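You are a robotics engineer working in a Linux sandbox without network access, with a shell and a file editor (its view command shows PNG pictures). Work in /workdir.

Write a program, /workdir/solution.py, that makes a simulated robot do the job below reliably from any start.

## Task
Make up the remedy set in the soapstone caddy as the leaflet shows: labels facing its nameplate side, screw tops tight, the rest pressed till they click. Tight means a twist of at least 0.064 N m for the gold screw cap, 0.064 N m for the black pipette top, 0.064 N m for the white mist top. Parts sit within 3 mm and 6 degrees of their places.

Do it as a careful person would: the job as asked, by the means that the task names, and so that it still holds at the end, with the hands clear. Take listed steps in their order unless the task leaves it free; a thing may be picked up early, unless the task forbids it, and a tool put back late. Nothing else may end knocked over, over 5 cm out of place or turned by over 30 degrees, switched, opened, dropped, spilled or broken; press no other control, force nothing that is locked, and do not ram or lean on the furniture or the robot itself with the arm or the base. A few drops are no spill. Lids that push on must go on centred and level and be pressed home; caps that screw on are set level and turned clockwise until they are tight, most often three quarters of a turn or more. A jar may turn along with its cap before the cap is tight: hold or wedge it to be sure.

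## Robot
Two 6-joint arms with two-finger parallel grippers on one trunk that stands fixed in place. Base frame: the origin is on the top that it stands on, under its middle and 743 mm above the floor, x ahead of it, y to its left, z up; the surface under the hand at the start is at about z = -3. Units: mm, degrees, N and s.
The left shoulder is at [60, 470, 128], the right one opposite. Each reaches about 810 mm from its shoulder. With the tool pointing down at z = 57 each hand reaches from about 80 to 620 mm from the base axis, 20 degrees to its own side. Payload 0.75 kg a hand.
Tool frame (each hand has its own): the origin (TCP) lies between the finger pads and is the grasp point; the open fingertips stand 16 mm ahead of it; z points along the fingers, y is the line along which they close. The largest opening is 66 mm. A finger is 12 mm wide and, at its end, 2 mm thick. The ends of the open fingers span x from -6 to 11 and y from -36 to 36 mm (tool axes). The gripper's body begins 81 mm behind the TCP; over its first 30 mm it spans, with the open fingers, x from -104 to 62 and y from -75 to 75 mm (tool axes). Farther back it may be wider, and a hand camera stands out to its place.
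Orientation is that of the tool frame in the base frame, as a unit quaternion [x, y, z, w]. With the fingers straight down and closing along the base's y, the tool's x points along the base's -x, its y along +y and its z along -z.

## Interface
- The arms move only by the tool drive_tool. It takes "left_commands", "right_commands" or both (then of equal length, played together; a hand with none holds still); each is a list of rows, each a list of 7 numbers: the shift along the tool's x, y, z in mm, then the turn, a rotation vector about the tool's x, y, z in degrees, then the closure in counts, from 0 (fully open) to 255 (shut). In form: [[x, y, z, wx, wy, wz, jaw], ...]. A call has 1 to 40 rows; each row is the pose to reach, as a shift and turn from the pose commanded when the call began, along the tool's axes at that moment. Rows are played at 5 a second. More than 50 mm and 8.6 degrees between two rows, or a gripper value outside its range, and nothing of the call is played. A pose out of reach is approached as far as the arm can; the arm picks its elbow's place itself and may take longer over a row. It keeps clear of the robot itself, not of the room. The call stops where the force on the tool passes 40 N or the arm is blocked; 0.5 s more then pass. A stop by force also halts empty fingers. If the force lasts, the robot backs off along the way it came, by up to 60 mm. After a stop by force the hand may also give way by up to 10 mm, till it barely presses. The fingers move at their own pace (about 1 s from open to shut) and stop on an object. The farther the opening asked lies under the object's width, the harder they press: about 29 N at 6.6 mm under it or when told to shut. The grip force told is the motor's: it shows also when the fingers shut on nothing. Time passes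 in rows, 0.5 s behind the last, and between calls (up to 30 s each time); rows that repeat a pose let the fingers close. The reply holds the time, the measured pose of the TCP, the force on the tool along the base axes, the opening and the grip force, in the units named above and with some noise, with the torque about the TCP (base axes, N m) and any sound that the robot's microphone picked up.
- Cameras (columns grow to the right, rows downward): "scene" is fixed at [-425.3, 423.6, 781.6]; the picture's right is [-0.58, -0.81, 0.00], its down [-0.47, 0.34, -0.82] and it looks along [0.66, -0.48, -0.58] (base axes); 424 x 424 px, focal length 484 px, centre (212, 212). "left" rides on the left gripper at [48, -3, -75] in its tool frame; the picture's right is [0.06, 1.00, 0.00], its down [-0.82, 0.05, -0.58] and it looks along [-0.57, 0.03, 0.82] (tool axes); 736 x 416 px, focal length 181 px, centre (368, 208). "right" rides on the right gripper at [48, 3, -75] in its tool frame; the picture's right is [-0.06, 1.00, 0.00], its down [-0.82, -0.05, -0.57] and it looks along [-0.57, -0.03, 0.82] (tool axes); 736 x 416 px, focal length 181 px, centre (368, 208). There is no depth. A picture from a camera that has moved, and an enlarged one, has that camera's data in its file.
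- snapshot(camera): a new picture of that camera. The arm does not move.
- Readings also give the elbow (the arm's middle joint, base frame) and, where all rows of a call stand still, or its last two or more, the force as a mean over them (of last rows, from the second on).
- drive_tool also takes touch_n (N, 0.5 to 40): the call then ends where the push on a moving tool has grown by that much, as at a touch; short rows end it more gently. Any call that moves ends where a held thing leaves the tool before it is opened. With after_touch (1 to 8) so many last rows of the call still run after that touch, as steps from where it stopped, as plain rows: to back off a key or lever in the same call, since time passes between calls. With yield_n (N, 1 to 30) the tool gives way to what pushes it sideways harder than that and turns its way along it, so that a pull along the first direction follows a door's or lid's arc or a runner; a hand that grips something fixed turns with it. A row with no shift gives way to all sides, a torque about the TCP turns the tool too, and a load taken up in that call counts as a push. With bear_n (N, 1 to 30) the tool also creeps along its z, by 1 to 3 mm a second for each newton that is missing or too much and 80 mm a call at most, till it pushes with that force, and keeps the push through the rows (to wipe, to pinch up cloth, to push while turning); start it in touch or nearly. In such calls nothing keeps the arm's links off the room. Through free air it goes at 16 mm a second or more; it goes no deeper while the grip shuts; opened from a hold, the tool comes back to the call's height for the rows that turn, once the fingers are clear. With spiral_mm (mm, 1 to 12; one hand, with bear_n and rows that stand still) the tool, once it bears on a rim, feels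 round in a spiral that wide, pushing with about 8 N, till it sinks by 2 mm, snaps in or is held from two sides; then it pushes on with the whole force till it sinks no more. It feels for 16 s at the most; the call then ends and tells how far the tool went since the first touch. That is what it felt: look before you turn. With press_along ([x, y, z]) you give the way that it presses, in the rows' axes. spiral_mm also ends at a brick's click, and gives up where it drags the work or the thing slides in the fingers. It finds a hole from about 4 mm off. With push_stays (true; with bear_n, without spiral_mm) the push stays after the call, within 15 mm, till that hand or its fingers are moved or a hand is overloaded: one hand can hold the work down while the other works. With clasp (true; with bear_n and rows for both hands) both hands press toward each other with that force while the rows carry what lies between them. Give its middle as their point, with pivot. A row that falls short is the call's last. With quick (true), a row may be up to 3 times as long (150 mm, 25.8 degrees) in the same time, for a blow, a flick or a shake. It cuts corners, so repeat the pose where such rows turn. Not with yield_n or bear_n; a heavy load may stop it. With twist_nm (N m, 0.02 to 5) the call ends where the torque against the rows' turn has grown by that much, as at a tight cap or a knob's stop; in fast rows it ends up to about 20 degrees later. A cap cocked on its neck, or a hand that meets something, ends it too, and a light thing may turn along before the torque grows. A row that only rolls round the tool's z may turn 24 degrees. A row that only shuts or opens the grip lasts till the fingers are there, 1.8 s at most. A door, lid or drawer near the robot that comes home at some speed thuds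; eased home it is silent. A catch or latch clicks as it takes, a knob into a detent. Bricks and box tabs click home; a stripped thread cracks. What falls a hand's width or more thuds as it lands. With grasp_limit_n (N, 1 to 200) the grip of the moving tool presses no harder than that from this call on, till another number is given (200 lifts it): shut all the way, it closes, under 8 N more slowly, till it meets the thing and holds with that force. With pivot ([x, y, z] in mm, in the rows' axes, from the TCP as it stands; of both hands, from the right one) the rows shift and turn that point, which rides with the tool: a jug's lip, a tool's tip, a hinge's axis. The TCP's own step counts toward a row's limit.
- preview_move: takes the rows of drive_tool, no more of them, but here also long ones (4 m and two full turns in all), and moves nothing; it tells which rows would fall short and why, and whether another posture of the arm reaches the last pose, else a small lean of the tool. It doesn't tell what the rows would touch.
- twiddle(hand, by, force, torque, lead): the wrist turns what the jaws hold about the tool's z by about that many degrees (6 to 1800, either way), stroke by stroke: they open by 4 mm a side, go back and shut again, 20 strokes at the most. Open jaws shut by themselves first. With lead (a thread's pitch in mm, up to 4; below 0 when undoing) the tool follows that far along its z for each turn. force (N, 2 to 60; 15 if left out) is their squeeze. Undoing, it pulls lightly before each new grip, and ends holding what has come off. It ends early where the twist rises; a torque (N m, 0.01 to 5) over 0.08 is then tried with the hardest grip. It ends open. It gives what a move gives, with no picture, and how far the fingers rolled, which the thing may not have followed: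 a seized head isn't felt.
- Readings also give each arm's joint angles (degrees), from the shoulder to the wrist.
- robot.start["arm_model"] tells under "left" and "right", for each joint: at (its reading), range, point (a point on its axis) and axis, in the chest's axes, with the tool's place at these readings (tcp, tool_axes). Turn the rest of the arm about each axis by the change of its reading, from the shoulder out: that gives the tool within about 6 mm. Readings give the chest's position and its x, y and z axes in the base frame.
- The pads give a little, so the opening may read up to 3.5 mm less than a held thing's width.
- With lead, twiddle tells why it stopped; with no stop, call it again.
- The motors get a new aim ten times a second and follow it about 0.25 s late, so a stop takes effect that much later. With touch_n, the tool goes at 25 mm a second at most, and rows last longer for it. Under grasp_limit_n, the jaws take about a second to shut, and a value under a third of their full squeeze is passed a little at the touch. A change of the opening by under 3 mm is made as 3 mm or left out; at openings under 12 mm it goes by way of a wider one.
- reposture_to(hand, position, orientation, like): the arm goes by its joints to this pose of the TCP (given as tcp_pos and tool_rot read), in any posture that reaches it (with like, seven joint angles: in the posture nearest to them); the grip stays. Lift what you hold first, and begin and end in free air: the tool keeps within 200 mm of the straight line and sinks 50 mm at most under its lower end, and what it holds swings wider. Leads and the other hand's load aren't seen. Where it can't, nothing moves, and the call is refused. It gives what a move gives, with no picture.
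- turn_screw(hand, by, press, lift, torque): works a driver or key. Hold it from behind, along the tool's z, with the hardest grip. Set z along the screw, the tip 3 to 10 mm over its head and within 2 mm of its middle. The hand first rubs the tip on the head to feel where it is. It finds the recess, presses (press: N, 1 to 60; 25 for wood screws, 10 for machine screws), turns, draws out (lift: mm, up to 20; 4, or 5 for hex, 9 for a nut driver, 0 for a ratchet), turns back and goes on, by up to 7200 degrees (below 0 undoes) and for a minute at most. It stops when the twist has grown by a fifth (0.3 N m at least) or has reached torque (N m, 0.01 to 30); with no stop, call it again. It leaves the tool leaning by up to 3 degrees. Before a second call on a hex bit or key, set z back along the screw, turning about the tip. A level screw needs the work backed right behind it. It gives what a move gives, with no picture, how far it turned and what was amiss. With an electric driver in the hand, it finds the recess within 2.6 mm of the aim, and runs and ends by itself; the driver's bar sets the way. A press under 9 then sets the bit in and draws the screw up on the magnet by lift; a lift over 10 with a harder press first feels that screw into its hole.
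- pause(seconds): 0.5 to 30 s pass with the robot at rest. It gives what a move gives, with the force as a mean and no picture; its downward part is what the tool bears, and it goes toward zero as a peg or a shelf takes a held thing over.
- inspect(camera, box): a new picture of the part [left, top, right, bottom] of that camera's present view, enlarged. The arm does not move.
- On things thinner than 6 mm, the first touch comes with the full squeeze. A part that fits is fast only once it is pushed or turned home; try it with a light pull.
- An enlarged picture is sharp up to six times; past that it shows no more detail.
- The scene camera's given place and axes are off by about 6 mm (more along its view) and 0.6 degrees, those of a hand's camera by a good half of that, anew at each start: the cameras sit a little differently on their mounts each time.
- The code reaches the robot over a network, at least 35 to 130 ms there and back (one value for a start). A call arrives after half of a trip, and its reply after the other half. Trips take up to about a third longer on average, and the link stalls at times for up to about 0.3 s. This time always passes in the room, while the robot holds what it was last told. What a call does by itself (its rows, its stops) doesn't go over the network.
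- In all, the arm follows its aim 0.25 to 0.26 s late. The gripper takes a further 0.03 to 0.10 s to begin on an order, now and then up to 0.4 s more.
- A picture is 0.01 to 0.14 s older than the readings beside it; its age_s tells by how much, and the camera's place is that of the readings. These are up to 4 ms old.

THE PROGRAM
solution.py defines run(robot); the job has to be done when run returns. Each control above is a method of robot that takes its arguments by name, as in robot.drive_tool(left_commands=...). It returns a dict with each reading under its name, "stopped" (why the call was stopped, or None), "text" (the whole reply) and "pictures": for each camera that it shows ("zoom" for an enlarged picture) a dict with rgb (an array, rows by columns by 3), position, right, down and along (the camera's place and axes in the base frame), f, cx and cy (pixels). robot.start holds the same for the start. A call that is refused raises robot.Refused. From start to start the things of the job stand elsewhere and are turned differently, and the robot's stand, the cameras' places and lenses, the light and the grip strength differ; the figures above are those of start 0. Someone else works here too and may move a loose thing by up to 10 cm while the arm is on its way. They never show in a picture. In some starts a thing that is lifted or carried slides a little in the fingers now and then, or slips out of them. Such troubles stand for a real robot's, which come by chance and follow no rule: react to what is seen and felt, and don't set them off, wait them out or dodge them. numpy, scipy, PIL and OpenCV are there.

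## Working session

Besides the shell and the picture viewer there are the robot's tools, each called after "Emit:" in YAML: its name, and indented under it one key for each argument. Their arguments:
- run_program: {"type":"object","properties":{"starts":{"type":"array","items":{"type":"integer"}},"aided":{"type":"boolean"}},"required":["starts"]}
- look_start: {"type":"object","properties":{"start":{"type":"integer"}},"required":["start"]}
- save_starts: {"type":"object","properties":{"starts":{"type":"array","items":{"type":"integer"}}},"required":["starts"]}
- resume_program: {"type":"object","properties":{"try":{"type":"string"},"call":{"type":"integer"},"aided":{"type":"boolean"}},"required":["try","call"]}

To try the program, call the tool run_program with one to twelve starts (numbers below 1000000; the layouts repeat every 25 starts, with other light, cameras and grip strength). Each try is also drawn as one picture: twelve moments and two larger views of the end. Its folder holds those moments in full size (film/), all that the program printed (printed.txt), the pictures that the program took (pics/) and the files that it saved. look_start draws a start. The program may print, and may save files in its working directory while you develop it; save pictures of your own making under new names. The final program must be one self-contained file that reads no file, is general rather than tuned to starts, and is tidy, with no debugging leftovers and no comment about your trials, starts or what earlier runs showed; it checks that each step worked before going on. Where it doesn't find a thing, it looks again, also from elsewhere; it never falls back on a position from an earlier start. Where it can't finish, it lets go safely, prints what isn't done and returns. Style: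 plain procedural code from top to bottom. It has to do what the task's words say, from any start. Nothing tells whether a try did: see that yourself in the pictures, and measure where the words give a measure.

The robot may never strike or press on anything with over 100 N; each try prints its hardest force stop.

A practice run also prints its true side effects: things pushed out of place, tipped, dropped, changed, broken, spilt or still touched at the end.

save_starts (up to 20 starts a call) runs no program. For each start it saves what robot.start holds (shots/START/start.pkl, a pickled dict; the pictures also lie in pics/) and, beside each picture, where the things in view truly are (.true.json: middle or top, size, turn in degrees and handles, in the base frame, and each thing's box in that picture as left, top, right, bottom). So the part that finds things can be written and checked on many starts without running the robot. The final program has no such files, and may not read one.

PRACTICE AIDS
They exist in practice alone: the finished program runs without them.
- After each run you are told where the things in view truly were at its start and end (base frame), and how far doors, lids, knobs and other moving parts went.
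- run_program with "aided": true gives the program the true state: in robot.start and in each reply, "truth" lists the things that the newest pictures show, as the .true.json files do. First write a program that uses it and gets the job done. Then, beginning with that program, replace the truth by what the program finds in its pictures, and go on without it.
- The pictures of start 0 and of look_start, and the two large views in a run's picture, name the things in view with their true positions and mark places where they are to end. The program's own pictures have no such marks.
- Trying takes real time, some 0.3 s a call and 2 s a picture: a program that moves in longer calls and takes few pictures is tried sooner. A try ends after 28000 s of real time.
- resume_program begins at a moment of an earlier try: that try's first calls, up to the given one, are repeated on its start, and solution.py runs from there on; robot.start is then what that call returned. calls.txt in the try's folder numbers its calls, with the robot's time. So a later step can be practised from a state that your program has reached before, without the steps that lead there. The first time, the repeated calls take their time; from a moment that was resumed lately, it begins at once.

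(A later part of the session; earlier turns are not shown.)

```bash
cd /workdir/dev; sed -n 420,860p core.py
```

```text
            lengths[k] += norm(along).sum()
    found = []
    for guess, score, length in zip(guesses, scores, lengths):
        row, column = np.unravel_index(score.argmax(), score.shape)
        found.append((score.max() / length, shift([(column - span) * cell, (row - span) * cell, 0]) @ guess))
    return [guess for _, guess in sorted(found, key=lambda item: -item[0])]


# ---------------------------------------------------------------- calibration

def solve_arm_errors(sightings, caddy):
    """Sets the arms' errors so that all sightings show one level caddy. Gives its pose and each sighting's misfit."""
    def misfits(values):
        arm_error["right"], arm_error["left"] = values[4:].reshape(2, -1) * ERROR_SPREAD
        result = np.zeros((len(sightings), 6))
        for hand in set(hands):
            own = hands == hand
            expected = inverse(tool_pose(hand, joints[own]) @ camera_mount(hand)) @ standing(*values[:4])
            result[own] = np.einsum("nij,nj->ni", weights[own], difference(expected, seen[own]))
        return result

    hands, joints, seen, weights = map(np.array, zip(*sightings))
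    values = np.r_[caddy[:3, 3], heading(caddy[:3, 0]), np.ravel([arm_error[hand] / ERROR_SPREAD for hand in HANDS])]
    trust = np.ones((len(sightings), 1))
    for _ in range(3):
        values = least_squares(lambda v: np.r_[np.ravel(trust * misfits(v)), v[4:]], values, max_nfev=6).x
        misfit = norm(misfits(values))
        trust = 1 / np.hypot(1, misfit[:, None] / 4)
    return standing(*values[:4]), misfit


def sighting(view, frame, stiffness):
    axes = np.kron(np.eye(2), view["camera"][:3, :3])
    weights = np.linalg.cholesky(axes.T @ stiffness @ axes + 1e-6 * np.eye(6)).T
    return *view["source"][:2], inverse(view["camera"]) @ frame, weights / 2


# ---------------------------------------------------------------- driving

# Per joint, where it comes to rest beyond its command: by itself, per N m of weight, and the same two against its way.
LAG_GUESS = np.array([[0, 0, -.17, 0], [0, .25, -.45, -.14], [0, .12, -.2, -.1], [0, 0, -.28, 0], [0, 0, -.25, 0], [0, 0, -.28, 0]])
STIFFNESS = np.radians([43, 265, 227, 10.6, 37, 10.4])
arms = {hand: {"jaw": 0, "lags": [[] for _ in range(6)], "lag": LAG_GUESS.copy(), "holds": {}} for hand in HANDS}
state = {"robot": None, "clicks": 0, "setbacks": 0, "table": -4, "cloth": np.zeros((0, 3))}
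dice = np.random.default_rng(0)


def scatter(*shape):
    """Random numbers that grow to within 1 of zero with the setbacks at a step, so that no attempt merely repeats the last."""
    return dice.uniform(-1, 1, shape) * np.clip((state["setbacks"] - 1) / 2, 0, 1)


def take_readings(reply):
    for hand, arm in arms.items():
        rounded = np.array(reply[hand + "_joint angles"])[[0, 1, 3, 4, 5, 6]] * JOINT_SIGNS[hand]
        read = pose(Rotation.from_quat(reply[hand + "_tool_rot"]).as_matrix(), reply[hand + "_tcp_pos"])
        tool = links(hand, rounded)[5]
        motion = difference(links(hand, rounded + .01 * np.eye(6))[5], tool) / .01
        arm["joints"] = rounded + np.linalg.solve(motion @ motion.T + 2 * np.eye(6), motion @ difference(read, tool))
        arm["width"], arm["twist"] = reply[hand + "_width"], reply[hand + "_ft_torque"][2]
        if reply.get("stopped"):
            arm["command"], arm["astray"] = arm["joints"], True
    state["clicks"] += any(sound in str(reply.get("heard")) for sound in ("snap", "click"))
    return reply


def tool_now(hand):
    return tool_pose(hand, arms[hand]["joints"])


def lag_terms(hand, joints, way):
    weight = weight_torque(hand, joints)
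    return np.stack(np.broadcast_arrays(1, weight, way, way * abs(weight)), -1)


def lag(hand, joints, way):
    return np.sum(lag_terms(hand, joints, way) * arms[hand]["lag"], -1)


def learn_lag(hand, way):
    arm = arms[hand]
    terms = lag_terms(hand, arm["joints"], way)
    for k in np.flatnonzero(way):
        arm["lags"][k].append([*terms[k], arm["joints"][k] - arm["command"][k] - terms[k] @ LAG_GUESS[k]])
        known = np.array(arm["lags"][k][-60:])
        known *= .97 ** np.arange(len(known))[::-1, None]
        arm["lag"][k] = LAG_GUESS[k] + np.linalg.solve(known[:, :4].T @ known[:, :4] + .5 * np.eye(4), known[:, :4].T @ known[:, 4])


def reposture(hand, joints):
    tool = links(hand, joints)[5]
    reply = take_readings(state["robot"].reposture_to(
        hand=hand, position=tool[:3, 3].tolist(), orientation=Rotation.from_matrix(tool[:3, :3]).as_quat().tolist(),
        like=np.insert(joints * JOINT_SIGNS[hand], 2, 0).tolist()))
    arms[hand]["command"] = arms[hand]["joints"] if reply["stopped"] else joints
    arms[hand]["astray"] = False


def rows_for(hand, commands):
    rows = difference(inverse(links(hand, arms[hand]["command"])[5]) @ links(hand, commands)[5], np.eye(4))
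    for before, spin in zip(rows[:, 3:], rows[1:, 3:]):
        spin -= 360 * unit(spin) * (norm(spin - 360 * unit(spin) - before) < norm(spin - before))
    return {hand + "_commands": [[*row, arms[hand]["jaw"]] for row in rows.tolist()]}


def barred(hand, commands):
    """Asks the robot at which of these joint commands it would stop to keep clear of itself. Gives their indices."""
    text = state["robot"].preview_move(**rows_for(hand, commands))["text"]
    rows = re.search(r"fall short: row ([\d, ]+).*would meet", text)
    return [int(row) - 1 for row in re.findall(r"\d+", rows[1])] if rows else []


def allowed(hand, tool, heights):
    """Whether the robot lets the tool be at these heights over a pose."""
    goals = joints_for(hand, raised(tool, heights))
    lead = np.linspace(arms[hand]["command"], goals[0], 6)[1:] - [0, 15, 0, 0, 0, 0]
    return max(barred(hand, np.vstack([lead, goals])), default=0) < len(lead)


def command(hand, commands, **options):
    """Plays joint commands as rows. Gives why they were cut short, or None."""
    arm = arms[hand]
    for first in range(0, len(commands), 40):
        batch = np.array(commands[first:first + 40])
        reply = take_readings(state["robot"].drive_tool(**rows_for(hand, batch), **options))
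        trouble = reply["stopped"] or next((text for key, text in reply.items() if "out of reach" in key), None)
        arm["command"] = arm["joints"] if trouble else batch[-1]
        if trouble:
            arm["astray"] = True
            return trouble
    return None


def between(hand, start, end, stride):
    """Joint readings along the straight way from start to end, a stride (mm) or 7.5 degrees apart at most."""
    tools = links(hand, np.linspace(start, end, 9))[5]
    steps = 8 * difference(tools[1:], tools[:-1])
    count = max(norm(steps[:, :3]).max() / stride, norm(steps[:, 3:]).max() / 7.5, abs(end - start).max() / 12)
    return np.linspace(start, end, int(count) + 2)[1:]


def commands_through(hand, waypoints, stride):
    """Commands that lead the joints through waypoints, allowing for sag and friction, and the leg that each belongs to."""
    commands, legs = [arms[hand]["command"]], []
    for leg, (start, end) in enumerate(zip([arms[hand]["joints"], *waypoints], waypoints)):
        way = np.sign(end - start) * (abs(end - start) > .03)
        commands.extend(between(hand, commands[-1], start - lag(hand, start, way), 45))
        path = between(hand, start, end, stride)
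        commands.extend(path - lag(hand, path, way))
        legs += [leg] * (len(commands) - 1 - len(legs))
    return np.array(commands[1:]), legs


def follow(hand, waypoints, stride=32, free=True):
    """Drives through waypoints. A move that ends free of touch teaches how the joints lag."""
    arm, commands = arms[hand], commands_through(hand, waypoints, stride)[0]
    start, end = [arm["joints"], *waypoints][-2:]
    trouble = command(hand, [*commands, commands[-1], commands[-1]])
    if trouble:
        raise RuntimeError(trouble)
    if free and abs(arm["joints"] - end).max() < 1.5:
        way = np.sign(end - start)
        learn_lag(hand, way * ((arm["joints"] - start) * way > .5))


def glide(hand, tool, stride=15, free=True):
    """Moves the tool along a straight line."""
    way = difference(tool, tool_now(hand))
    waypoints = joints_for(hand, nudged(tool_now(hand), np.linspace(0, way, int(norm(way[:3]) / 35) + 2)[1:]))
    follow(hand, np.clip(waypoints, JOINT_LOW - 4, JOINT_HIGH + 2), stride, free)


def settle(hand, tool, point, tolerance):
    """Brings a point of the tool to its place. The wrist makes the last corrections while the arm stands."""
    for _ in range(14):
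        joints = arms[hand]["joints"]
        error = apply(tool, point) - apply(tool_now(hand), point)
        if norm(error[:2]) < tolerance and abs(error[2]) < 1.3:
            return
        motion = (apply(tool_pose(hand, joints + np.eye(6)[3:5]), point) - apply(tool_now(hand), point)).T
        step = np.linalg.lstsq(motion[:2], error[:2], rcond=None)[0]
        if abs(step).max() < 1 and abs(error[2] - motion[2] @ step) < 1.3:
            follow(hand, [joints + step @ np.eye(6)[3:5]])
        else:
            follow(hand, [joints_for(hand, tool)], 6)


def jaw_for(width):
    return int(np.clip(255 * (1 - width / 66), 0, 255))


def set_jaw(hand, width, **options):
    """Opens or shuts the fingers while the arm rests."""
    arm = arms[hand]
    arm["jaw"] = jaw_for(width)
    command(hand, [arm["joints"] - lag(hand, arm["joints"], 0)] * 6, **options)


# ---------------------------------------------------------------- keeping clear

# Balls (x, y, z, radius) in the tool frame that cover a finger, counted outward from its pad, and the rest of the hand.
FINGER_BALLS = np.array([(0, 1.5, 13.5, 2.5), (5.5, 1.5, 13.5, 2.5), (-2, 3.5, 7, 4), (7, 3.5, 7, 4), (-4, 6, -1, 6), (8, 6, -1, 6),
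                         (-7, 9, -11, 9), (9, 9, -11, 9), (-10, 13, -23, 12), (10, 13, -23, 12), (-14, 17, -39, 16),
                         (12, 17, -39, 16), (-9, 17, -58, 17), (9, 17, -58, 17)])
BODY_BALLS = np.array([(x, y, -83, 20) for x in (-11, 11) for y in range(-63, 64, 25)] + [
    (50, 0, -79, 16), (32, 0, -83, 10), (-12, 0, -112, 34), (-58, 0, -122, 18), (-85, -8, -118, 22), (-85, 8, -118, 22),
    (-104, -8, -110, 23), (-104, 8, -110, 23), (0, 0, -150, 40), (0, 0, -200, 38)])


def arm_balls(hand, joints, width):
    """Centres and radii of balls that cover the arm and what it holds."""
    frames = links(hand, joints + joint_error(hand, joints))
    finger = FINGER_BALLS + [0, width / 2, 0, 0]
    balls = [finger, finger * [1, -1, 1, 1], BODY_BALLS]
    for name, place in arms[hand]["holds"].items():
        balls += [[*apply(place, height * Z), BOUNDS[name][1, 0]] for height in np.linspace(*BOUNDS[name][:, 2], 7)[1:-1]]
    balls = np.vstack(balls)
    centres = [apply(frames[5], balls[:, :3]), apply(frames[2], np.outer([0, 60, 120, 180, 240], Z)),
               apply(frames[1], np.outer([180, 240, 300], Z))]
    return np.concatenate(centres, -2), np.r_[balls[:, 3], [34] * 5, [28] * 3]


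def shell(centres, radii):
    around = unit(np.delete(np.indices((3, 3, 3)).reshape(3, -1).T - 1., 13, 0))
    return (centres[:, None] + np.multiply.outer(radii, around)).reshape(-1, 3)


def robot_points(margin):
    """The trunk, the arms' feet, and the towel rail that runs behind the right shoulder."""
    foot = mesh(*solid(np.add([(102, 0), (102, 22), (60, 26), (55, 128)], margin)), 6).reshape(-1, 3)
    trunk = mesh(*solid([(56, 0), (56, 60), (38, 70), (30, 120)]), 6).reshape(-1, 3)
    pole = shell(np.linspace([-8, 0, 104], [-160, 22, 590], 30), np.full(30, 24))
    rail = np.mgrid[-200:61:10, -575:-574, 330:441:10].reshape(3, -1).T
    return np.vstack([trunk, pole, rail] + [foot + shoulder * [1, 1, 0] for shoulder in SHOULDER.values()])


def obstacles(hand, without=(), parked=False, margin=0):
    other = HANDS[hand == HANDS[0]]
    clouds = [robot_points(margin), state["cloth"], shell(*arm_balls(other, park_joints(other) if parked else arms[other]["joints"], 66))]
    clouds += [apply(frame, CLOUDS[name]) for name, frame in things.items() if name not in without]
    return cKDTree(np.vstack(clouds), balanced_tree=False, compact_nodes=False)


def clearance(hand, joints, width, tree):
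    """Free room round the arm (up to 25 mm) and under it."""
    centres, radii = arm_balls(hand, joints, width)
    room = np.minimum(apply(inverse(things["wall"]), centres)[..., 1] - radii, 25)
    for group in (radii < 12, (radii >= 12) & (radii < 24), radii >= 24):
        distance = tree.query(centres[..., group, :], distance_upper_bound=radii[group].max() + 25)[0]
        room[..., group] = np.minimum(room[..., group], distance - radii[group])
    return room.min(-1), (centres[..., 2] - radii).min(-1) - state["table"]


def route_to(hand, goal):
    """Waypoints of the shortest way to these joint readings that leaves room, or None where there is no such way."""
    arm, tree = arms[hand], obstacles(hand, margin=22)
    if arm["astray"]:
        arm["astray"] = False
        reposture(hand, arm["joints"] - lag(hand, arm["joints"], 0))
    ends = np.array([arm["joints"], goal])
    detours = [joints_for(hand, raised(tool_pose(hand, ends), height)) for height in (35, 75, 130)]
    detours += [ends + change for change in ([0, -10, 0, 0, 0, 0], [0, -22, 0, 0, 0, 0], [0, -30, 25, 0, 0, 0], [0, 0, -22, 0, 0, 0])]
    detours += [np.where([0, 1, 1, 1, 1, 0], [0, -12, 85, 0, 95, 0], ends)]
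    nodes = np.array([*ends, *[node for node in np.vstack(detours) if joint_room(node) > 0]])
    cost = norm((nodes[:, None] - nodes) * [1, 1, 1, .5, .5, .4]) + 5
    least = {}
    while True:
        before, route = dijkstra(cost, indices=0, return_predecessors=True)[1], [1]
        while route[0]:
            route.insert(0, before[route[0]])
        unchecked = [leg for leg in zip(route, route[1:]) if leg not in least]
        if not unchecked:
            commands, legs = commands_through(hand, nodes[route[1:]], 40)
            skip = len(commands) // 41 + 1
            refused = barred(hand, commands[::skip][:40])
            if not refused or cost[route[:-1], route[1:]].max() > 1e8:
                break
            cost[route[legs[skip * refused[0]]], route[legs[skip * refused[0]] + 1]] = 1e9
        for leg in unchecked:
            room = np.minimum(*clearance(hand, between(hand, *nodes[list(leg)], 10), arm["width"], tree))
            least[leg] = room.min()
            cost[leg] += np.sum(np.maximum(22 - room, 0) ** 3) / 100
    if refused or min(least[leg] for leg in zip(route, route[1:])) < min(0, np.min(clearance(hand, ends, arm["width"], tree))) - 1:
        return None
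    return nodes[route[1:]]


def travel(hand, goal):
    route = route_to(hand, goal)
    if route is None:
        raise RuntimeError("no clear way for the " + hand + " arm")
    follow(hand, route)


def park_joints(hand):
    return joints_for(hand, pose(rot(180 * Y), [260, np.sign(SHOULDER[hand][1]) * 440, 260]))


def park(hand):
    if abs(arms[hand]["joints"] - park_joints(hand)).max() > 8:
        travel(hand, park_joints(hand))


def move_to(hand, joints):
    park(HANDS[hand == HANDS[0]])
    travel(hand, joints)


# ---------------------------------------------------------------- looking

# Tool poses (x, y, z, forward lean) from which the right hand overlooks its half; the left hand mirrors them.
OVERLOOKS = ((250, -450, 250, -8), (370, -470, 260, 0), (440, -420, 280, 18), (410, -200, 280, 18),
             (300, -210, 270, 10), (230, -260, 250, -16), (150, -100, 260, 0), (280, -50, 260, 10))


def snap(hand, points=None):
    """An enlarged picture round these points, or of the part of the view that the fingers leave open."""
    arm, full = arms[hand], np.array([736, 416])
    low, high = np.array([150, 0]), np.array([586, 200])
    if points is not None:
        camera = {"camera": tool_now(hand) @ camera_mount(hand), "focal": arm["focal"], "centre": full / 2}
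        pixels = np.clip(project(camera, points), 0, full)
        low, high = pixels.min(0) - 12, pixels.max(0) + 12
    size = full * np.clip(((high - low) / full).max(), .17, 1)
    corner = np.clip((low + high - size) / 2, 0, full - size)
    reply = state["robot"].inspect(camera=hand, box=[int(value) for value in (*corner, *(corner + size))])
    return make_view(hand, arm["joints"], arm["width"], reply["pictures"]["zoom"])


def vantages(point, distance, azimuth, slant, roll):
    """Tool poses from which the camera has the point in the open part of its view."""
    sight = shift(point) @ turn(Z, azimuth) @ turn(Y, slant) @ shift(distance * Z) @ turn(Y, 180) @ turn(Z, roll)
    return sight @ turn(Y, 6) @ shift([-48, 0, 75])


def go_look(hand, point, distance, direction, roll=None):
    """Brings the camera as near as it can to looking at the point from this direction."""
    azimuth, slant, rolls = np.mgrid[0:360:20, 8:60:12, 0:360:30].reshape(3, -1)
    joints, tree = joints_for(hand, vantages(point, distance, azimuth, slant, rolls)), obstacles(hand, parked=True, margin=22)
    rays = (turn(Z, azimuth) @ turn(Y, slant))[:, :3, 2]
    miss = np.degrees(np.arccos(np.clip(rays @ unit(direction), -1, 1)))
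    miss += 50 * (tree.query(point + np.multiply.outer([50, 65, 80, 110], rays), distance_upper_bound=12)[0] < 12).any(0)
    miss += .04 * norm(joints - arms[hand]["joints"]) if roll is None else .2 * abs(joints[:, 5] - roll)
    miss += np.maximum(40 - joints[:, 2], 0)
    joints = joints[np.argsort(miss)]
    joints = joints[joint_room(joints) > 2]
    park(HANDS[hand == HANDS[0]])
    for first in range(0, len(joints), 40):
        clear = np.minimum(*clearance(hand, joints[first:first + 40], arms[hand]["width"], tree)) > 18
        for choice in joints[first:first + 40][clear]:
            route = route_to(hand, choice) if allowed(hand, tool_pose(hand, choice), (20, -5)) else None
            if route is not None:
                follow(hand, route)
                return True
    return False


def overlook(hand):
    views, side = [], 1 if hand == "right" else -1
    for x, y, z, lean in OVERLOOKS:
        move_to(hand, joints_for(hand, shift([x, side * y, z]) @ turn(Y, 180 - lean) @ turn(Z, 45 * scatter())))
        views.append(snap(hand))
    return views


# ---------------------------------------------------------------- finding things

# Colours against the table's, as logarithms of red over green, green over blue and brightness: middle and spread.
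COLOURS = {"table": ((0, 0, 0), (.05, .06, .45)), "wood": ((.07, .15, -.3), (.09, .14, .4)),
           "stone": ((-.23, -.23, .15), (.08, .1, .3)), "white": ((-.17, -.19, .55), (.09, .11, .25)),
           "black": ((-.2, -.33, -.95), (.12, .16, .45)), "gold": ((.2, 1.05, -.2), (.28, .42, .7)),
           "orange": ((.23, 1.2, 0), (.13, .5, .45)), "balm": ((-.1, .35, .45), (.07, .16, .25)),
           "red": ((1.05, -.22, -.5), (.4, .25, .7)), "green": ((-1.15, .38, -.8), (.45, .25, .7)),
           "blue": ((-.63, -1.2, -.6), (.25, .35, .8)), "yellow": ((0, .45, -.2), (.08, .13, .6)),
           "purple": ((.04, -.6, -.1), (.1, .17, .5))}
# Per part: its telling colour, how far along its axis that lies, and the leans at which it can come to rest.
LOOKS = {**{name: (name.split()[0], 33, (0, 20, 50, 75, 90)) for name in BOTTLES},
         "dust cap": ("red", 13, (0, 90)), "lid": ("orange", 6, (0, 14)), "tin": ("balm", 18, (0,)),
         "gold cap": ("gold", 17, (0, 90)), "pipette": ("black", 8, (88, 106)), "mist top": ("white", 20, (0, 88, 106)),
         "roller": ("white", 11, (0, 90))}
LEVEL = (20, 20, 1, .3, .3, 10)


def tints(view, points):
    """Colours at these points against that of the table round the camera's aim."""
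    def logs(rgb):
        return np.log(np.concatenate([rgb, rgb.mean(-1, keepdims=True)], -1) + 6) @ [[1, 0, 0], [-1, 1, 0], [0, -1, 0], [0, 0, 1]]

    table = np.median(logs(view["rgb"][::9, ::9][view["open"][::9, ::9] > 0]), 0)
    return logs(sample(view["rgb"], project(view, points))) - table


def likeness(tint, colour):
    own, table, wood = (np.exp(-.5 * norm((tint - COLOURS[key][0]) / COLOURS[key][1]) ** 2) for key in (colour, "table", "wood"))
    return own / (own + table + wood + .03)


def unclaimed(view, points, names):
    """Which points show in a view outside the fingers and outside those of these things that are known already."""
    mask = view["open"].copy()
    for name in things.keys() & names:
        cloud = apply(things[name], EDGES[name][0])
        cloud = cloud[apply(inverse(view["camera"]), cloud)[:, 2] > 20]
        if len(cloud):
            cv2.fillConvexPoly(mask, cv2.convexHull(np.int32(project(view, cloud))), 0)
    return sample(mask, project(view, points)) > .99


def open_ground(grid, colour):
    """Which places lie in reach, and neither under the leaflet nor under the robot. Black is not sought on the feet's dark plates."""
    from_foot, from_leaflet = abs(abs(grid[..., :2]) - SHOULDER["left"][:2]), apply(inverse(things["leaflet"]), grid)
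    off_robot = (norm(grid[..., :2]) > 65) & (from_foot.max(-1) > 119 if colour == "black" else norm(from_foot) > 105)
    return off_robot & (norm(from_foot) < 655) & ((abs(from_leaflet[..., 0]) > 222) | (from_leaflet[..., 2] > -10))


def colour_spots(colour, views, height):
    """The places on the table where this colour stands out most."""
    grid = np.mgrid[10:680:2.5, -640:520:2.5, 0:1].transpose(1, 2, 3, 0)[:, :, 0] + (state["table"] + height) * Z
    total, weight = 0, .3
    for view in views:
        trust = unclaimed(view, grid, ["leaflet"]) * unit(view["camera"][:3, 3] - grid)[..., 2] ** 4
        fresh = .3 + .7 * unclaimed(view, grid, ["caddy", *LOOKS])
        total, weight = total + trust * fresh * likeness(tints(view, grid), colour), weight + trust
    share = total / weight * open_ground(grid, colour)
    share = cv2.GaussianBlur(share, (0, 0), 2.5) - .8 * cv2.GaussianBlur(share, (0, 0), 14)
    peaks = (share == cv2.dilate(share, np.ones((17, 17)))) & (share > .02)
    off_cloth = cKDTree(state["cloth"][:, :2]).query(grid[peaks][:, :2])[0] > 35
    return grid[peaks][np.argsort(-share[peaks] * (.2 + off_cloth))[:12]]


def resting(name, point, floor, lean, yaw):
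    frame = turn(Z, yaw) @ turn(Y, lean) @ shift(-LOOKS[name][1] * Z)
    return shift([*point[:2], floor - lowest(name, frame)]) @ frame


def best_views(views, point, count):
    seeing = [view for view in views if unhidden(view, point + 15 * np.r_[np.eye(3), -np.eye(3)], {}).all()]
    return sorted(seeing, key=lambda view: norm(view["camera"][:3, 3] - point))[:count]


def neighbours(name, frame):
```

```bash
cd /workdir/dev; sed -n 860,1200p core.py
```

```text
def neighbours(name, frame):
    return {other: place for other, place in things.items()
            if other not in (name, "wall", "leaflet", "board") and norm(place[:3, 3] - frame[:3, 3]) < 190}


def match(name, point, views, reach, cell):
    """The pose of a part that best fits the views round this point, and its score."""
    guesses = [resting(name, point, state["table"] + floor, lean, yaw) for floor in (0, 8, 18, 28) for lean in LOOKS[name][2]
               for yaw in range(0, 360 if lean else 90 if name in BOTTLES else 1, 15)]
    guesses = sweep(name, guesses, views, reach, cell)[:6]
    if SEATS[name][0] in fitted and norm(seat(name)[:2, 3] - point[:2]) < 10:
        guesses.append(raised(seat(name), 3))
    return best_fit(fit(name, guess, views, [5] * 3 + [10] * 3, (1.6, .8, .5), neighbours(name, guess)) for guess in guesses)


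def doubt(name, frame, views):
    """What speaks against a part being there: the lack of its colour, and room that other things fill."""
    band = apply(frame, CLOUDS[name][abs(CLOUDS[name][:, 2] - LOOKS[name][1]) < 8])
    colour = np.mean([likeness(tints(view, band), LOOKS[name][0]) for view in views])
    overlap = sum(inside(other, apply(inverse(place), band)).mean() for other, place in neighbours(name, frame).items())
    return max(.35 - 1.5 * colour, 0) + .5 * overlap


def likely_spots(name, views):
    """Places at which to seek a part, each with its rank among those of its kind."""
    if name == "mist top":
        yield 0, apply(things["holder"], [0, 42, 80])
    for height in (30, 14) if name in (*BOTTLES, "tin") else (14, 32):
        yield from enumerate(colour_spots(LOOKS[name][0], views, height))
    for corner in ((105, 105, 10), (105, -105, 10)):
        yield 2, SHOULDER["right"] * [1, 1, 0] + corner
    if SEATS[name][0] in fitted:
        yield 2, seat(name)[:3, 3]


def find_part(name, views):
    """Notes where a part lies, if these views show it."""
    things.pop(name, None)
    best = (None, .25)
    for tried, (rank, point) in enumerate(likely_spots(name, views)):
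        if best[1] > max(.5 - .02 * tried, .36):
            break
        seeing = best_views(views, point, 3)
        if seeing:
            frame, score = match(name, point, seeing, 30, 1.3)
            best = best_fit([best, (frame, score - doubt(name, frame, seeing) - min(.02 * rank, .12) + .1 * scatter())])
    if best[0] is not None:
        things[name] = best[0]


def find_flat(name, views, centre, reach, yaws, lean=0):
    """Finds one of the large things anywhere round this centre. Gives its pose and score."""
    guesses = [standing(*centre, state["table"], yaw) @ turn(X, lean) for yaw in yaws]
    return best_fit(fit(name, guess, views, LEVEL, (4, 2, 1)) for guess in sweep(name, guesses, views, reach, 3.5)[:3])


def find_cloth(views):
    """Points of the room that the yellow and the purple cloth may fill."""
    grid = np.mgrid[200:700:10, 100:620:10, 10:81:10].reshape(3, -1, 8).transpose(1, 2, 0) + state["table"] * Z
    seen, hits = 0, 0
    for view in views:
        shown, tint = unclaimed(view, grid, ["leaflet"]), tints(view, grid)
        seen, hits = seen + shown, hits + shown * (likeness(tint, "yellow") + likeness(tint, "purple") > .5)
    share = uniform_filter(np.float32((hits >= 2) & (hits > .7 * seen)).reshape(50, 52, 8), 3, mode="nearest")
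    points = grid[:, :-1][share.reshape(-1, 8)[:, :-1] > .85]
    return points[(abs(apply(inverse(things["board"]), points)[:, :2]) > [115, 85]).any(1)]


# ---------------------------------------------------------------- getting to know the room

# Views of the caddy for calibrating: side from which it is seen (0 is the shoulder's), slant and the wrist's roll.
CALIBRATION_VIEWS = ((0, 10, 150), (60, 45, 120), (0, 50, 30), (-60, 45, 40), (-60, 35, -100), (0, 15, -150), (60, 40, -50), (0, 10, 0))


def calibrate():
    """Measures both arms' errors against the caddy."""
    sightings, caddy = [], None
    for hand in HANDS:
        move_to(hand, joints_for(hand, standing(270, np.sign(SHOULDER[hand][1]) * 50 - 20, 260, 0) @ turn(Y, 168)))
        for side, slant, roll in ((None, 0, 0), *CALIBRATION_VIEWS):
            if side is None:
                view = snap(hand)
                guess = find_flat("caddy", [view], (330, -70), 180, range(-135, -44, 3))[0]
            else:
                direction = (turn(Z, heading(SHOULDER[hand] - caddy[:3, 3]) + side) @ turn(Y, slant))[:3, 2]
                if not go_look(hand, apply(caddy, 28 * Z), 250 + slant, direction, roll):
                    continue
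                view = snap(hand, apply(caddy, 1.2 * EDGES["caddy"][0]))
                guess = sweep("caddy", caddy @ turn(Z, np.arange(-8, 9, 2)), [view], 60, 2.5)[0]
            frame, score, stiffness = fit("caddy", guess, [view], [30] * 3 + [5] * 3, (5, 3, 2, 1.2, .6, .3, .3))
            caddy = guess if caddy is None else caddy
            if score > .42:
                sightings.append(sighting(view, frame, stiffness))
                caddy, misfit = solve_arm_errors(sightings, caddy)
    things["caddy"], state["table"] = caddy, caddy[2, 3]
    if len(sightings) < 12 or np.percentile(misfit, 80) > 14:
        raise RuntimeError("the views of the caddy do not agree")


def survey():
    views = overlook("left") + overlook("right")
    left, right = views[:len(OVERLOOKS)], views[len(OVERLOOKS):]
    things["wall"] = find_flat("wall", right[:3], (410, -665), 60, np.arange(-8, 8.1, 1))[0]
    things["leaflet"] = find_flat("leaflet", left[2:5] + right[2:5], (480, -60), 150, range(-114, -65, 2), 60)[0]
    things["board"] = find_flat("board", left, (330, 210), 130, range(-120, -59, 3))[0]
    things["holder"] = find_flat("holder", right, (330, -350), 130, range(-120, -59, 3))[0]
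    state["cloth"] = find_cloth(left)
    for name in LOOKS:
        find_part(name, views)


def get_ready():
    """Folds both arms to their resting places. Till they are measured, the wall and the leaflet count as standing very near."""
    things.update(wall=shift([400, -600, 0]), leaflet=standing(390, -60, 0, -90) @ turn(X, 60))
    for hand in sorted(HANDS, key=lambda hand: -tool_now(hand)[2, 3]):
        arms[hand]["focal"] = state["robot"].start["pictures"][hand]["f"]
        reposture(hand, park_joints(hand))


# ---------------------------------------------------------------- looking closely

SURE = .45  # share of a part's outline that leaves no doubt that it is there


def middle_of(name):
    return apply(things[name], LOOKS[name][1] * Z)


def around(name, frame, margin):
    return (apply(frame, EDGES[name][0][::7])[:, None] + margin * np.r_[np.eye(3), -np.eye(3)]).reshape(-1, 3)


def nearest_hand(point):
    return min(HANDS, key=lambda hand: norm(SHOULDER[hand] - point))


def lightness(name, frame, views, normal, patches, channel):
    """How much lighter one patch of a face is than another, in the view that faces it best; nan where none shows it."""
    best, patches = (.3, np.nan), apply(frame, patches)
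    for view in views:
        facing = unit(view["camera"][:3, 3] - patches[0, 0]) @ frame[:3, :3] @ normal
        if facing > best[0] and unhidden(view, np.vstack(patches), neighbours(name, frame)).mean() > .85:
            light, dark = np.median(channel(sample(view["rgb"], project(view, patches)), -1), -1) + 5
            best = facing, np.log(light / dark)
    return best[1]


def orient(name, views):
    """Tells a bottle's label side and a plain cap's open end. Gives False while the views leave that open."""
    if name in BOTTLES:
        frames, face = things[name] @ turn(Z, np.arange(4) * 90), np.mgrid[-8:9:2, -15.2:-15, 0:1.01:.1].reshape(3, -1).T
        signs = np.array([lightness(name, frame, views, -Y, [face * [1, 1, 12] + 34 * Z, face * [1, 1, .5] + 49.3 * Z], np.min)
                          for frame in frames])
    elif name in ("gold cap", "dust cap", "lid"):
        (bore, _), (radius, _, height) = SHAPES[name][0][0][0], BOUNDS[name][1]
        frames, ring = things[name] @ [np.eye(4), shift(height * Z) @ turn(Y, 180)], turn(Z, np.arange(36) * 10)[:, :3, 0]
        signs = np.array([lightness(name, frame, views, -Z, [ring * (bore + radius) / 2, ring * (bore - 2)], np.max) for frame in frames])
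    else:
        return True
    things[name] = frames[np.nan_to_num(signs, nan=.55).argmax()]
    return np.isnan(signs).sum() < 2 or (signs > .8).any()


def refine(name, views):
    """Fits a part to the views, letting each camera give a little. Gives its score."""
    others = neighbours(name, things[name])
    for scales in ((2.4, 1.2, .8), (.8, .4), (.4, .3)):
        things[name], score, _ = fit(name, things[name], views, [4] * 3 + [6] * 3, scales, others)
        for view in views:
            seen = fit(name, things[name], [view], [.7] * 3 + [.1] * 3, scales[-2:], others)[0]
            view["camera"] = things[name] @ inverse(seen) @ view["camera"]
    return score


def close_views(name, azimuths, margin=22):
    """Pictures of a part from these sides."""
    hand, views = nearest_hand(middle_of(name)), []
    for azimuth in azimuths:
        if go_look(hand, middle_of(name), 185, (turn(Z, azimuth) @ turn(Y, 44))[:3, 2]):
            views.append(snap(hand, around(name, things[name], margin)))
    return views


def study(name):
    """Measures a part from opposite corners. Gives the share of its outline that was found there."""
    frame, views, score = things[name], [], 0
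    across = heading(SHOULDER[nearest_hand(middle_of(name))] - middle_of(name)) + 90
    corner = across + (heading(frame[:3, 2 if tilt(frame) > 30 else 0]) - across) % 90 - 45 + 30 * scatter()
    for azimuths in ((corner, corner + 180), (corner + 90, corner + 270)):
        views += close_views(name, azimuths)
        if views:
            things[name] = best_fit([fit(name, frame, views, [5] * 3 + [10] * 3, (2.4, 1.6, .8, .5), neighbours(name, frame)),
                                     match(name, middle_of(name), views, 14, .8)])[0]
            score = refine(name, views)
            if score < .25 or orient(name, views) and score > SURE:
                break
    return score


def views_round(point):
    hand = nearest_hand(point)
    return [snap(hand) for azimuth in (180, 60, 300) if go_look(hand, point, 320, (turn(Z, azimuth) @ turn(Y, 20))[:3, 2])]


def locate(name):
    """Looks for a part where it was last seen, then round that place, then all over the table."""
    point, best = middle_of(name) if name in things else None, (.33, None)
    for search in ("here", "round", "everywhere") if name in things else ("everywhere",):
        if search != "here":
            find_part(name, views_round(point) if search == "round" else overlook("left") + overlook("right"))
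        if name in things:
            best = max(best, (study(name), things.pop(name)), key=lambda item: item[0])
        if best[0] > SURE:
            break
    if best[1] is None:
        raise RuntimeError("the " + name + " is not to be seen")
    things[name] = best[1]


# ---------------------------------------------------------------- choosing grips

# Per part: height of the grip on its axis, its width there, and how far ahead of the TCP it is held.
GRIPS = {**{name: (42, 30, 6) for name in BOTTLES}, "tin": (17, 49.6, 10), "roller": (12.5, 15.2, 12.5), "gold cap": (20, 24.2, 9),
         "pipette": (9, 26, 10), "mist top": (10, 29, 9), "dust cap": (15, 25, 8), "lid": (7, 57, 11.5)}
SPINS, LEANS = np.arange(0, 360, 15), np.arange(-135, 136, 5)


def opening(hand, name, tool):
    """How wide to open round a part: amply, where there is room for that."""
    tree, widths = obstacles(hand, [name], parked=True), np.minimum(GRIPS[name][1] + np.array([14, 11, 8, 6]), 66)
    return max(widths, key=lambda width: min(clearance(hand, joints_for(hand, tool), width, tree)[0], 2))


def grip_poses(name):
    """Tool poses in the part's frame, by spin about its axis and lean from it. A lying bottle may also be held lower."""
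    height, _, ahead = GRIPS[name]
    poses = turn(Z, SPINS)[:, None] @ turn(Y, 180 + LEANS) @ shift([-2.5, 0, -ahead])
    heights = (height, height - 10) if name in BOTTLES and tilt(things[name]) > 45 else (height,)
    return np.hstack([shift(height * Z) @ poses for height in heights])


def rise(name):
    """How far a part is lifted straight up to come clear."""
    return 45 - .6 * BOUNDS[name][0, 2]


def awkwardness(hand, tools, name, tree):
    """A price for coming down on a part in each of these tool poses: for leaning, tight joints and tight room."""
    joints = joints_for(hand, shift(np.outer([0, .4, 1], rise(name) * Z))[:, None, None] @ tools)
    slack, lean = joint_room(joints).min(0), 180 - tilt(tools)
    cost = .15 * lean + .006 * lean ** 2 + 200 * tools[..., 2, 1] ** 2 + 40 / (abs(slack) + 1)
    cost += 2 * np.maximum(40 - joints[..., 2].min(0), 0)
    cost[(slack < 1) | (np.ptp(joints, axis=0).max(-1) > 40) | (lean > 68) | (abs(tools[..., 2, 1]) > .6)] = np.inf
    possible = np.isfinite(cost)
    if possible.any():
        room, floor = np.min(clearance(hand, joints[:, possible], GRIPS[name][1] + 6, tree), 1)
        cost[possible] += np.where((room > -2) & (floor > 0), 120 / (abs(room + 2) + .5), np.inf)
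    return cost


def free_spots(name):
    """Places on the bare table with room round them, best those that both arms reach."""
    grid = np.mgrid[110:460:15, -330:331:15, 0:1].reshape(3, -1).T + state["table"] * Z
    points = obstacles("right", [name]).data
    room = cKDTree(points[points[:, 2] < 110, :2]).query(grid[:, :2])[0]
    room = np.minimum(room, norm(abs(grid[:, :2]) - SHOULDER["left"][:2]) - 200)
    worth = np.minimum(room, 70) - .15 * np.maximum(norm(abs(grid) - SHOULDER["right"]) - 540, 0)
    spots = []
    for k in np.argsort(-worth):
        if len(spots) < 3 and room[k] > 42 and all(norm(grid[k] - spot) > 60 for spot in spots):
            spots.append(grid[k])
    return spots


def prices(name, frame, trees):
    return np.array([awkwardness(hand, frame @ grip_poses(name), name, tree) for hand, tree in zip(HANDS, trees)])


def cheapest(name, taking, leaving, may_turn):
    """Price, turn of the goal, hand, spin and lean (as indices) of the best way to take a part and leave it."""
    unfit = np.where((SPINS % 90 > 0) & (name in BOTTLES), np.inf, 0)[:, None]
    costs = np.array([unfit + taking + np.roll(leaving, -k, 1) for k in range(len(SPINS) if may_turn else 1)])
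    return costs.min(), *np.unravel_index(costs.argmin(), costs.shape)


def stopovers(name):
    """Poses on the bare table in which a part can be left for a new grip."""
    start = things[name]
    for spot in free_spots(name):
        if name not in ("roller", "pipette", "mist top"):
            yield shift(spot)
        for yaw in range(90, 271, 45) if tilt(start) > 45 else ():
            laid = turn(Z, yaw) @ turn(Y, 90 - tilt(start)) @ turn(Z, -heading(start[:3, 2])) @ pose(start[:3, :3])
            yield shift(spot + BOUNDS[name][1, 0] * Z) @ laid @ shift(-BOUNDS[name].mean(0))


def plan_move(name):
    """The hand, grip and goal that bring a part to its seat, or to a place and pose from which that is easier."""
    if name not in BOTTLES:
        things[name] = standing(*things[name][:3, 3], heading(things[name][:3, 2])) @ turn(Y, tilt(things[name]))
    trees = [obstacles(hand, [name], parked=True) for hand in HANDS]
    taking, seating = prices(name, things[name], trees), prices(name, seat(name), trees)
    taking += 25 * scatter(*taking.shape)
    stops = [(stop, prices(name, stop, trees)) for stop in stopovers(name)]
    while True:
        options = [(*cheapest(name, taking, seating, name not in BOTTLES), seat(name), True)]
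        for stop, there in stops:
            price, *choice = cheapest(name, taking, there, tilt(stop) < 45)
            onward = cheapest(name, np.roll(there, -choice[0], 1), seating, name not in BOTTLES)[0]
            options.append((price + min(onward, 400) + 10, *choice, stop, False))
        price, yaw, arm, spin, lean, goal, direct = min(options, key=lambda option: option[0])
        if price == np.inf:
            raise RuntimeError("there is no room to grip the " + name)
        hand, grip = HANDS[arm], grip_poses(name)[spin, lean]
        if allowed(hand, things[name] @ grip, (rise(name) + 8, rise(name) / 2, -4)):
            return hand, grip, goal @ turn(Z, SPINS[yaw]), direct
        taking[arm, spin, lean] = np.inf


# ---------------------------------------------------------------- taking and placing

def check_hold(hand, name):
    if not -4.5 < arms[hand]["width"] - GRIPS[name][1] < 3:
        raise RuntimeError("the " + name + " is not rightly between the fingers")


def approach(hand, name, grip, width, tolerance):
    """Comes over a part, checks its place and goes down to this pose on it."""
    arms[hand]["jaw"] = jaw_for(width)
    move_to(hand, joints_for(hand, raised(things[name] @ grip, rise(name))))
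    view = snap(hand, around(name, things[name], 10))
    frame, score, _ = fit(name, things[name], [view], [1.5, 1.5, .3, .3, .3, 1], others=neighbours(name, things[name]))
    if score < .25:
        raise RuntimeError("the " + name + " is no longer where it was")
    things[name] = frame
    glide(hand, raised(frame @ grip, 10))
    settle(hand, frame @ grip, 12 * Z, tolerance)


def grasp(hand, name, grip):
    approach(hand, name, grip, opening(hand, name, things[name] @ grip), .8)
```

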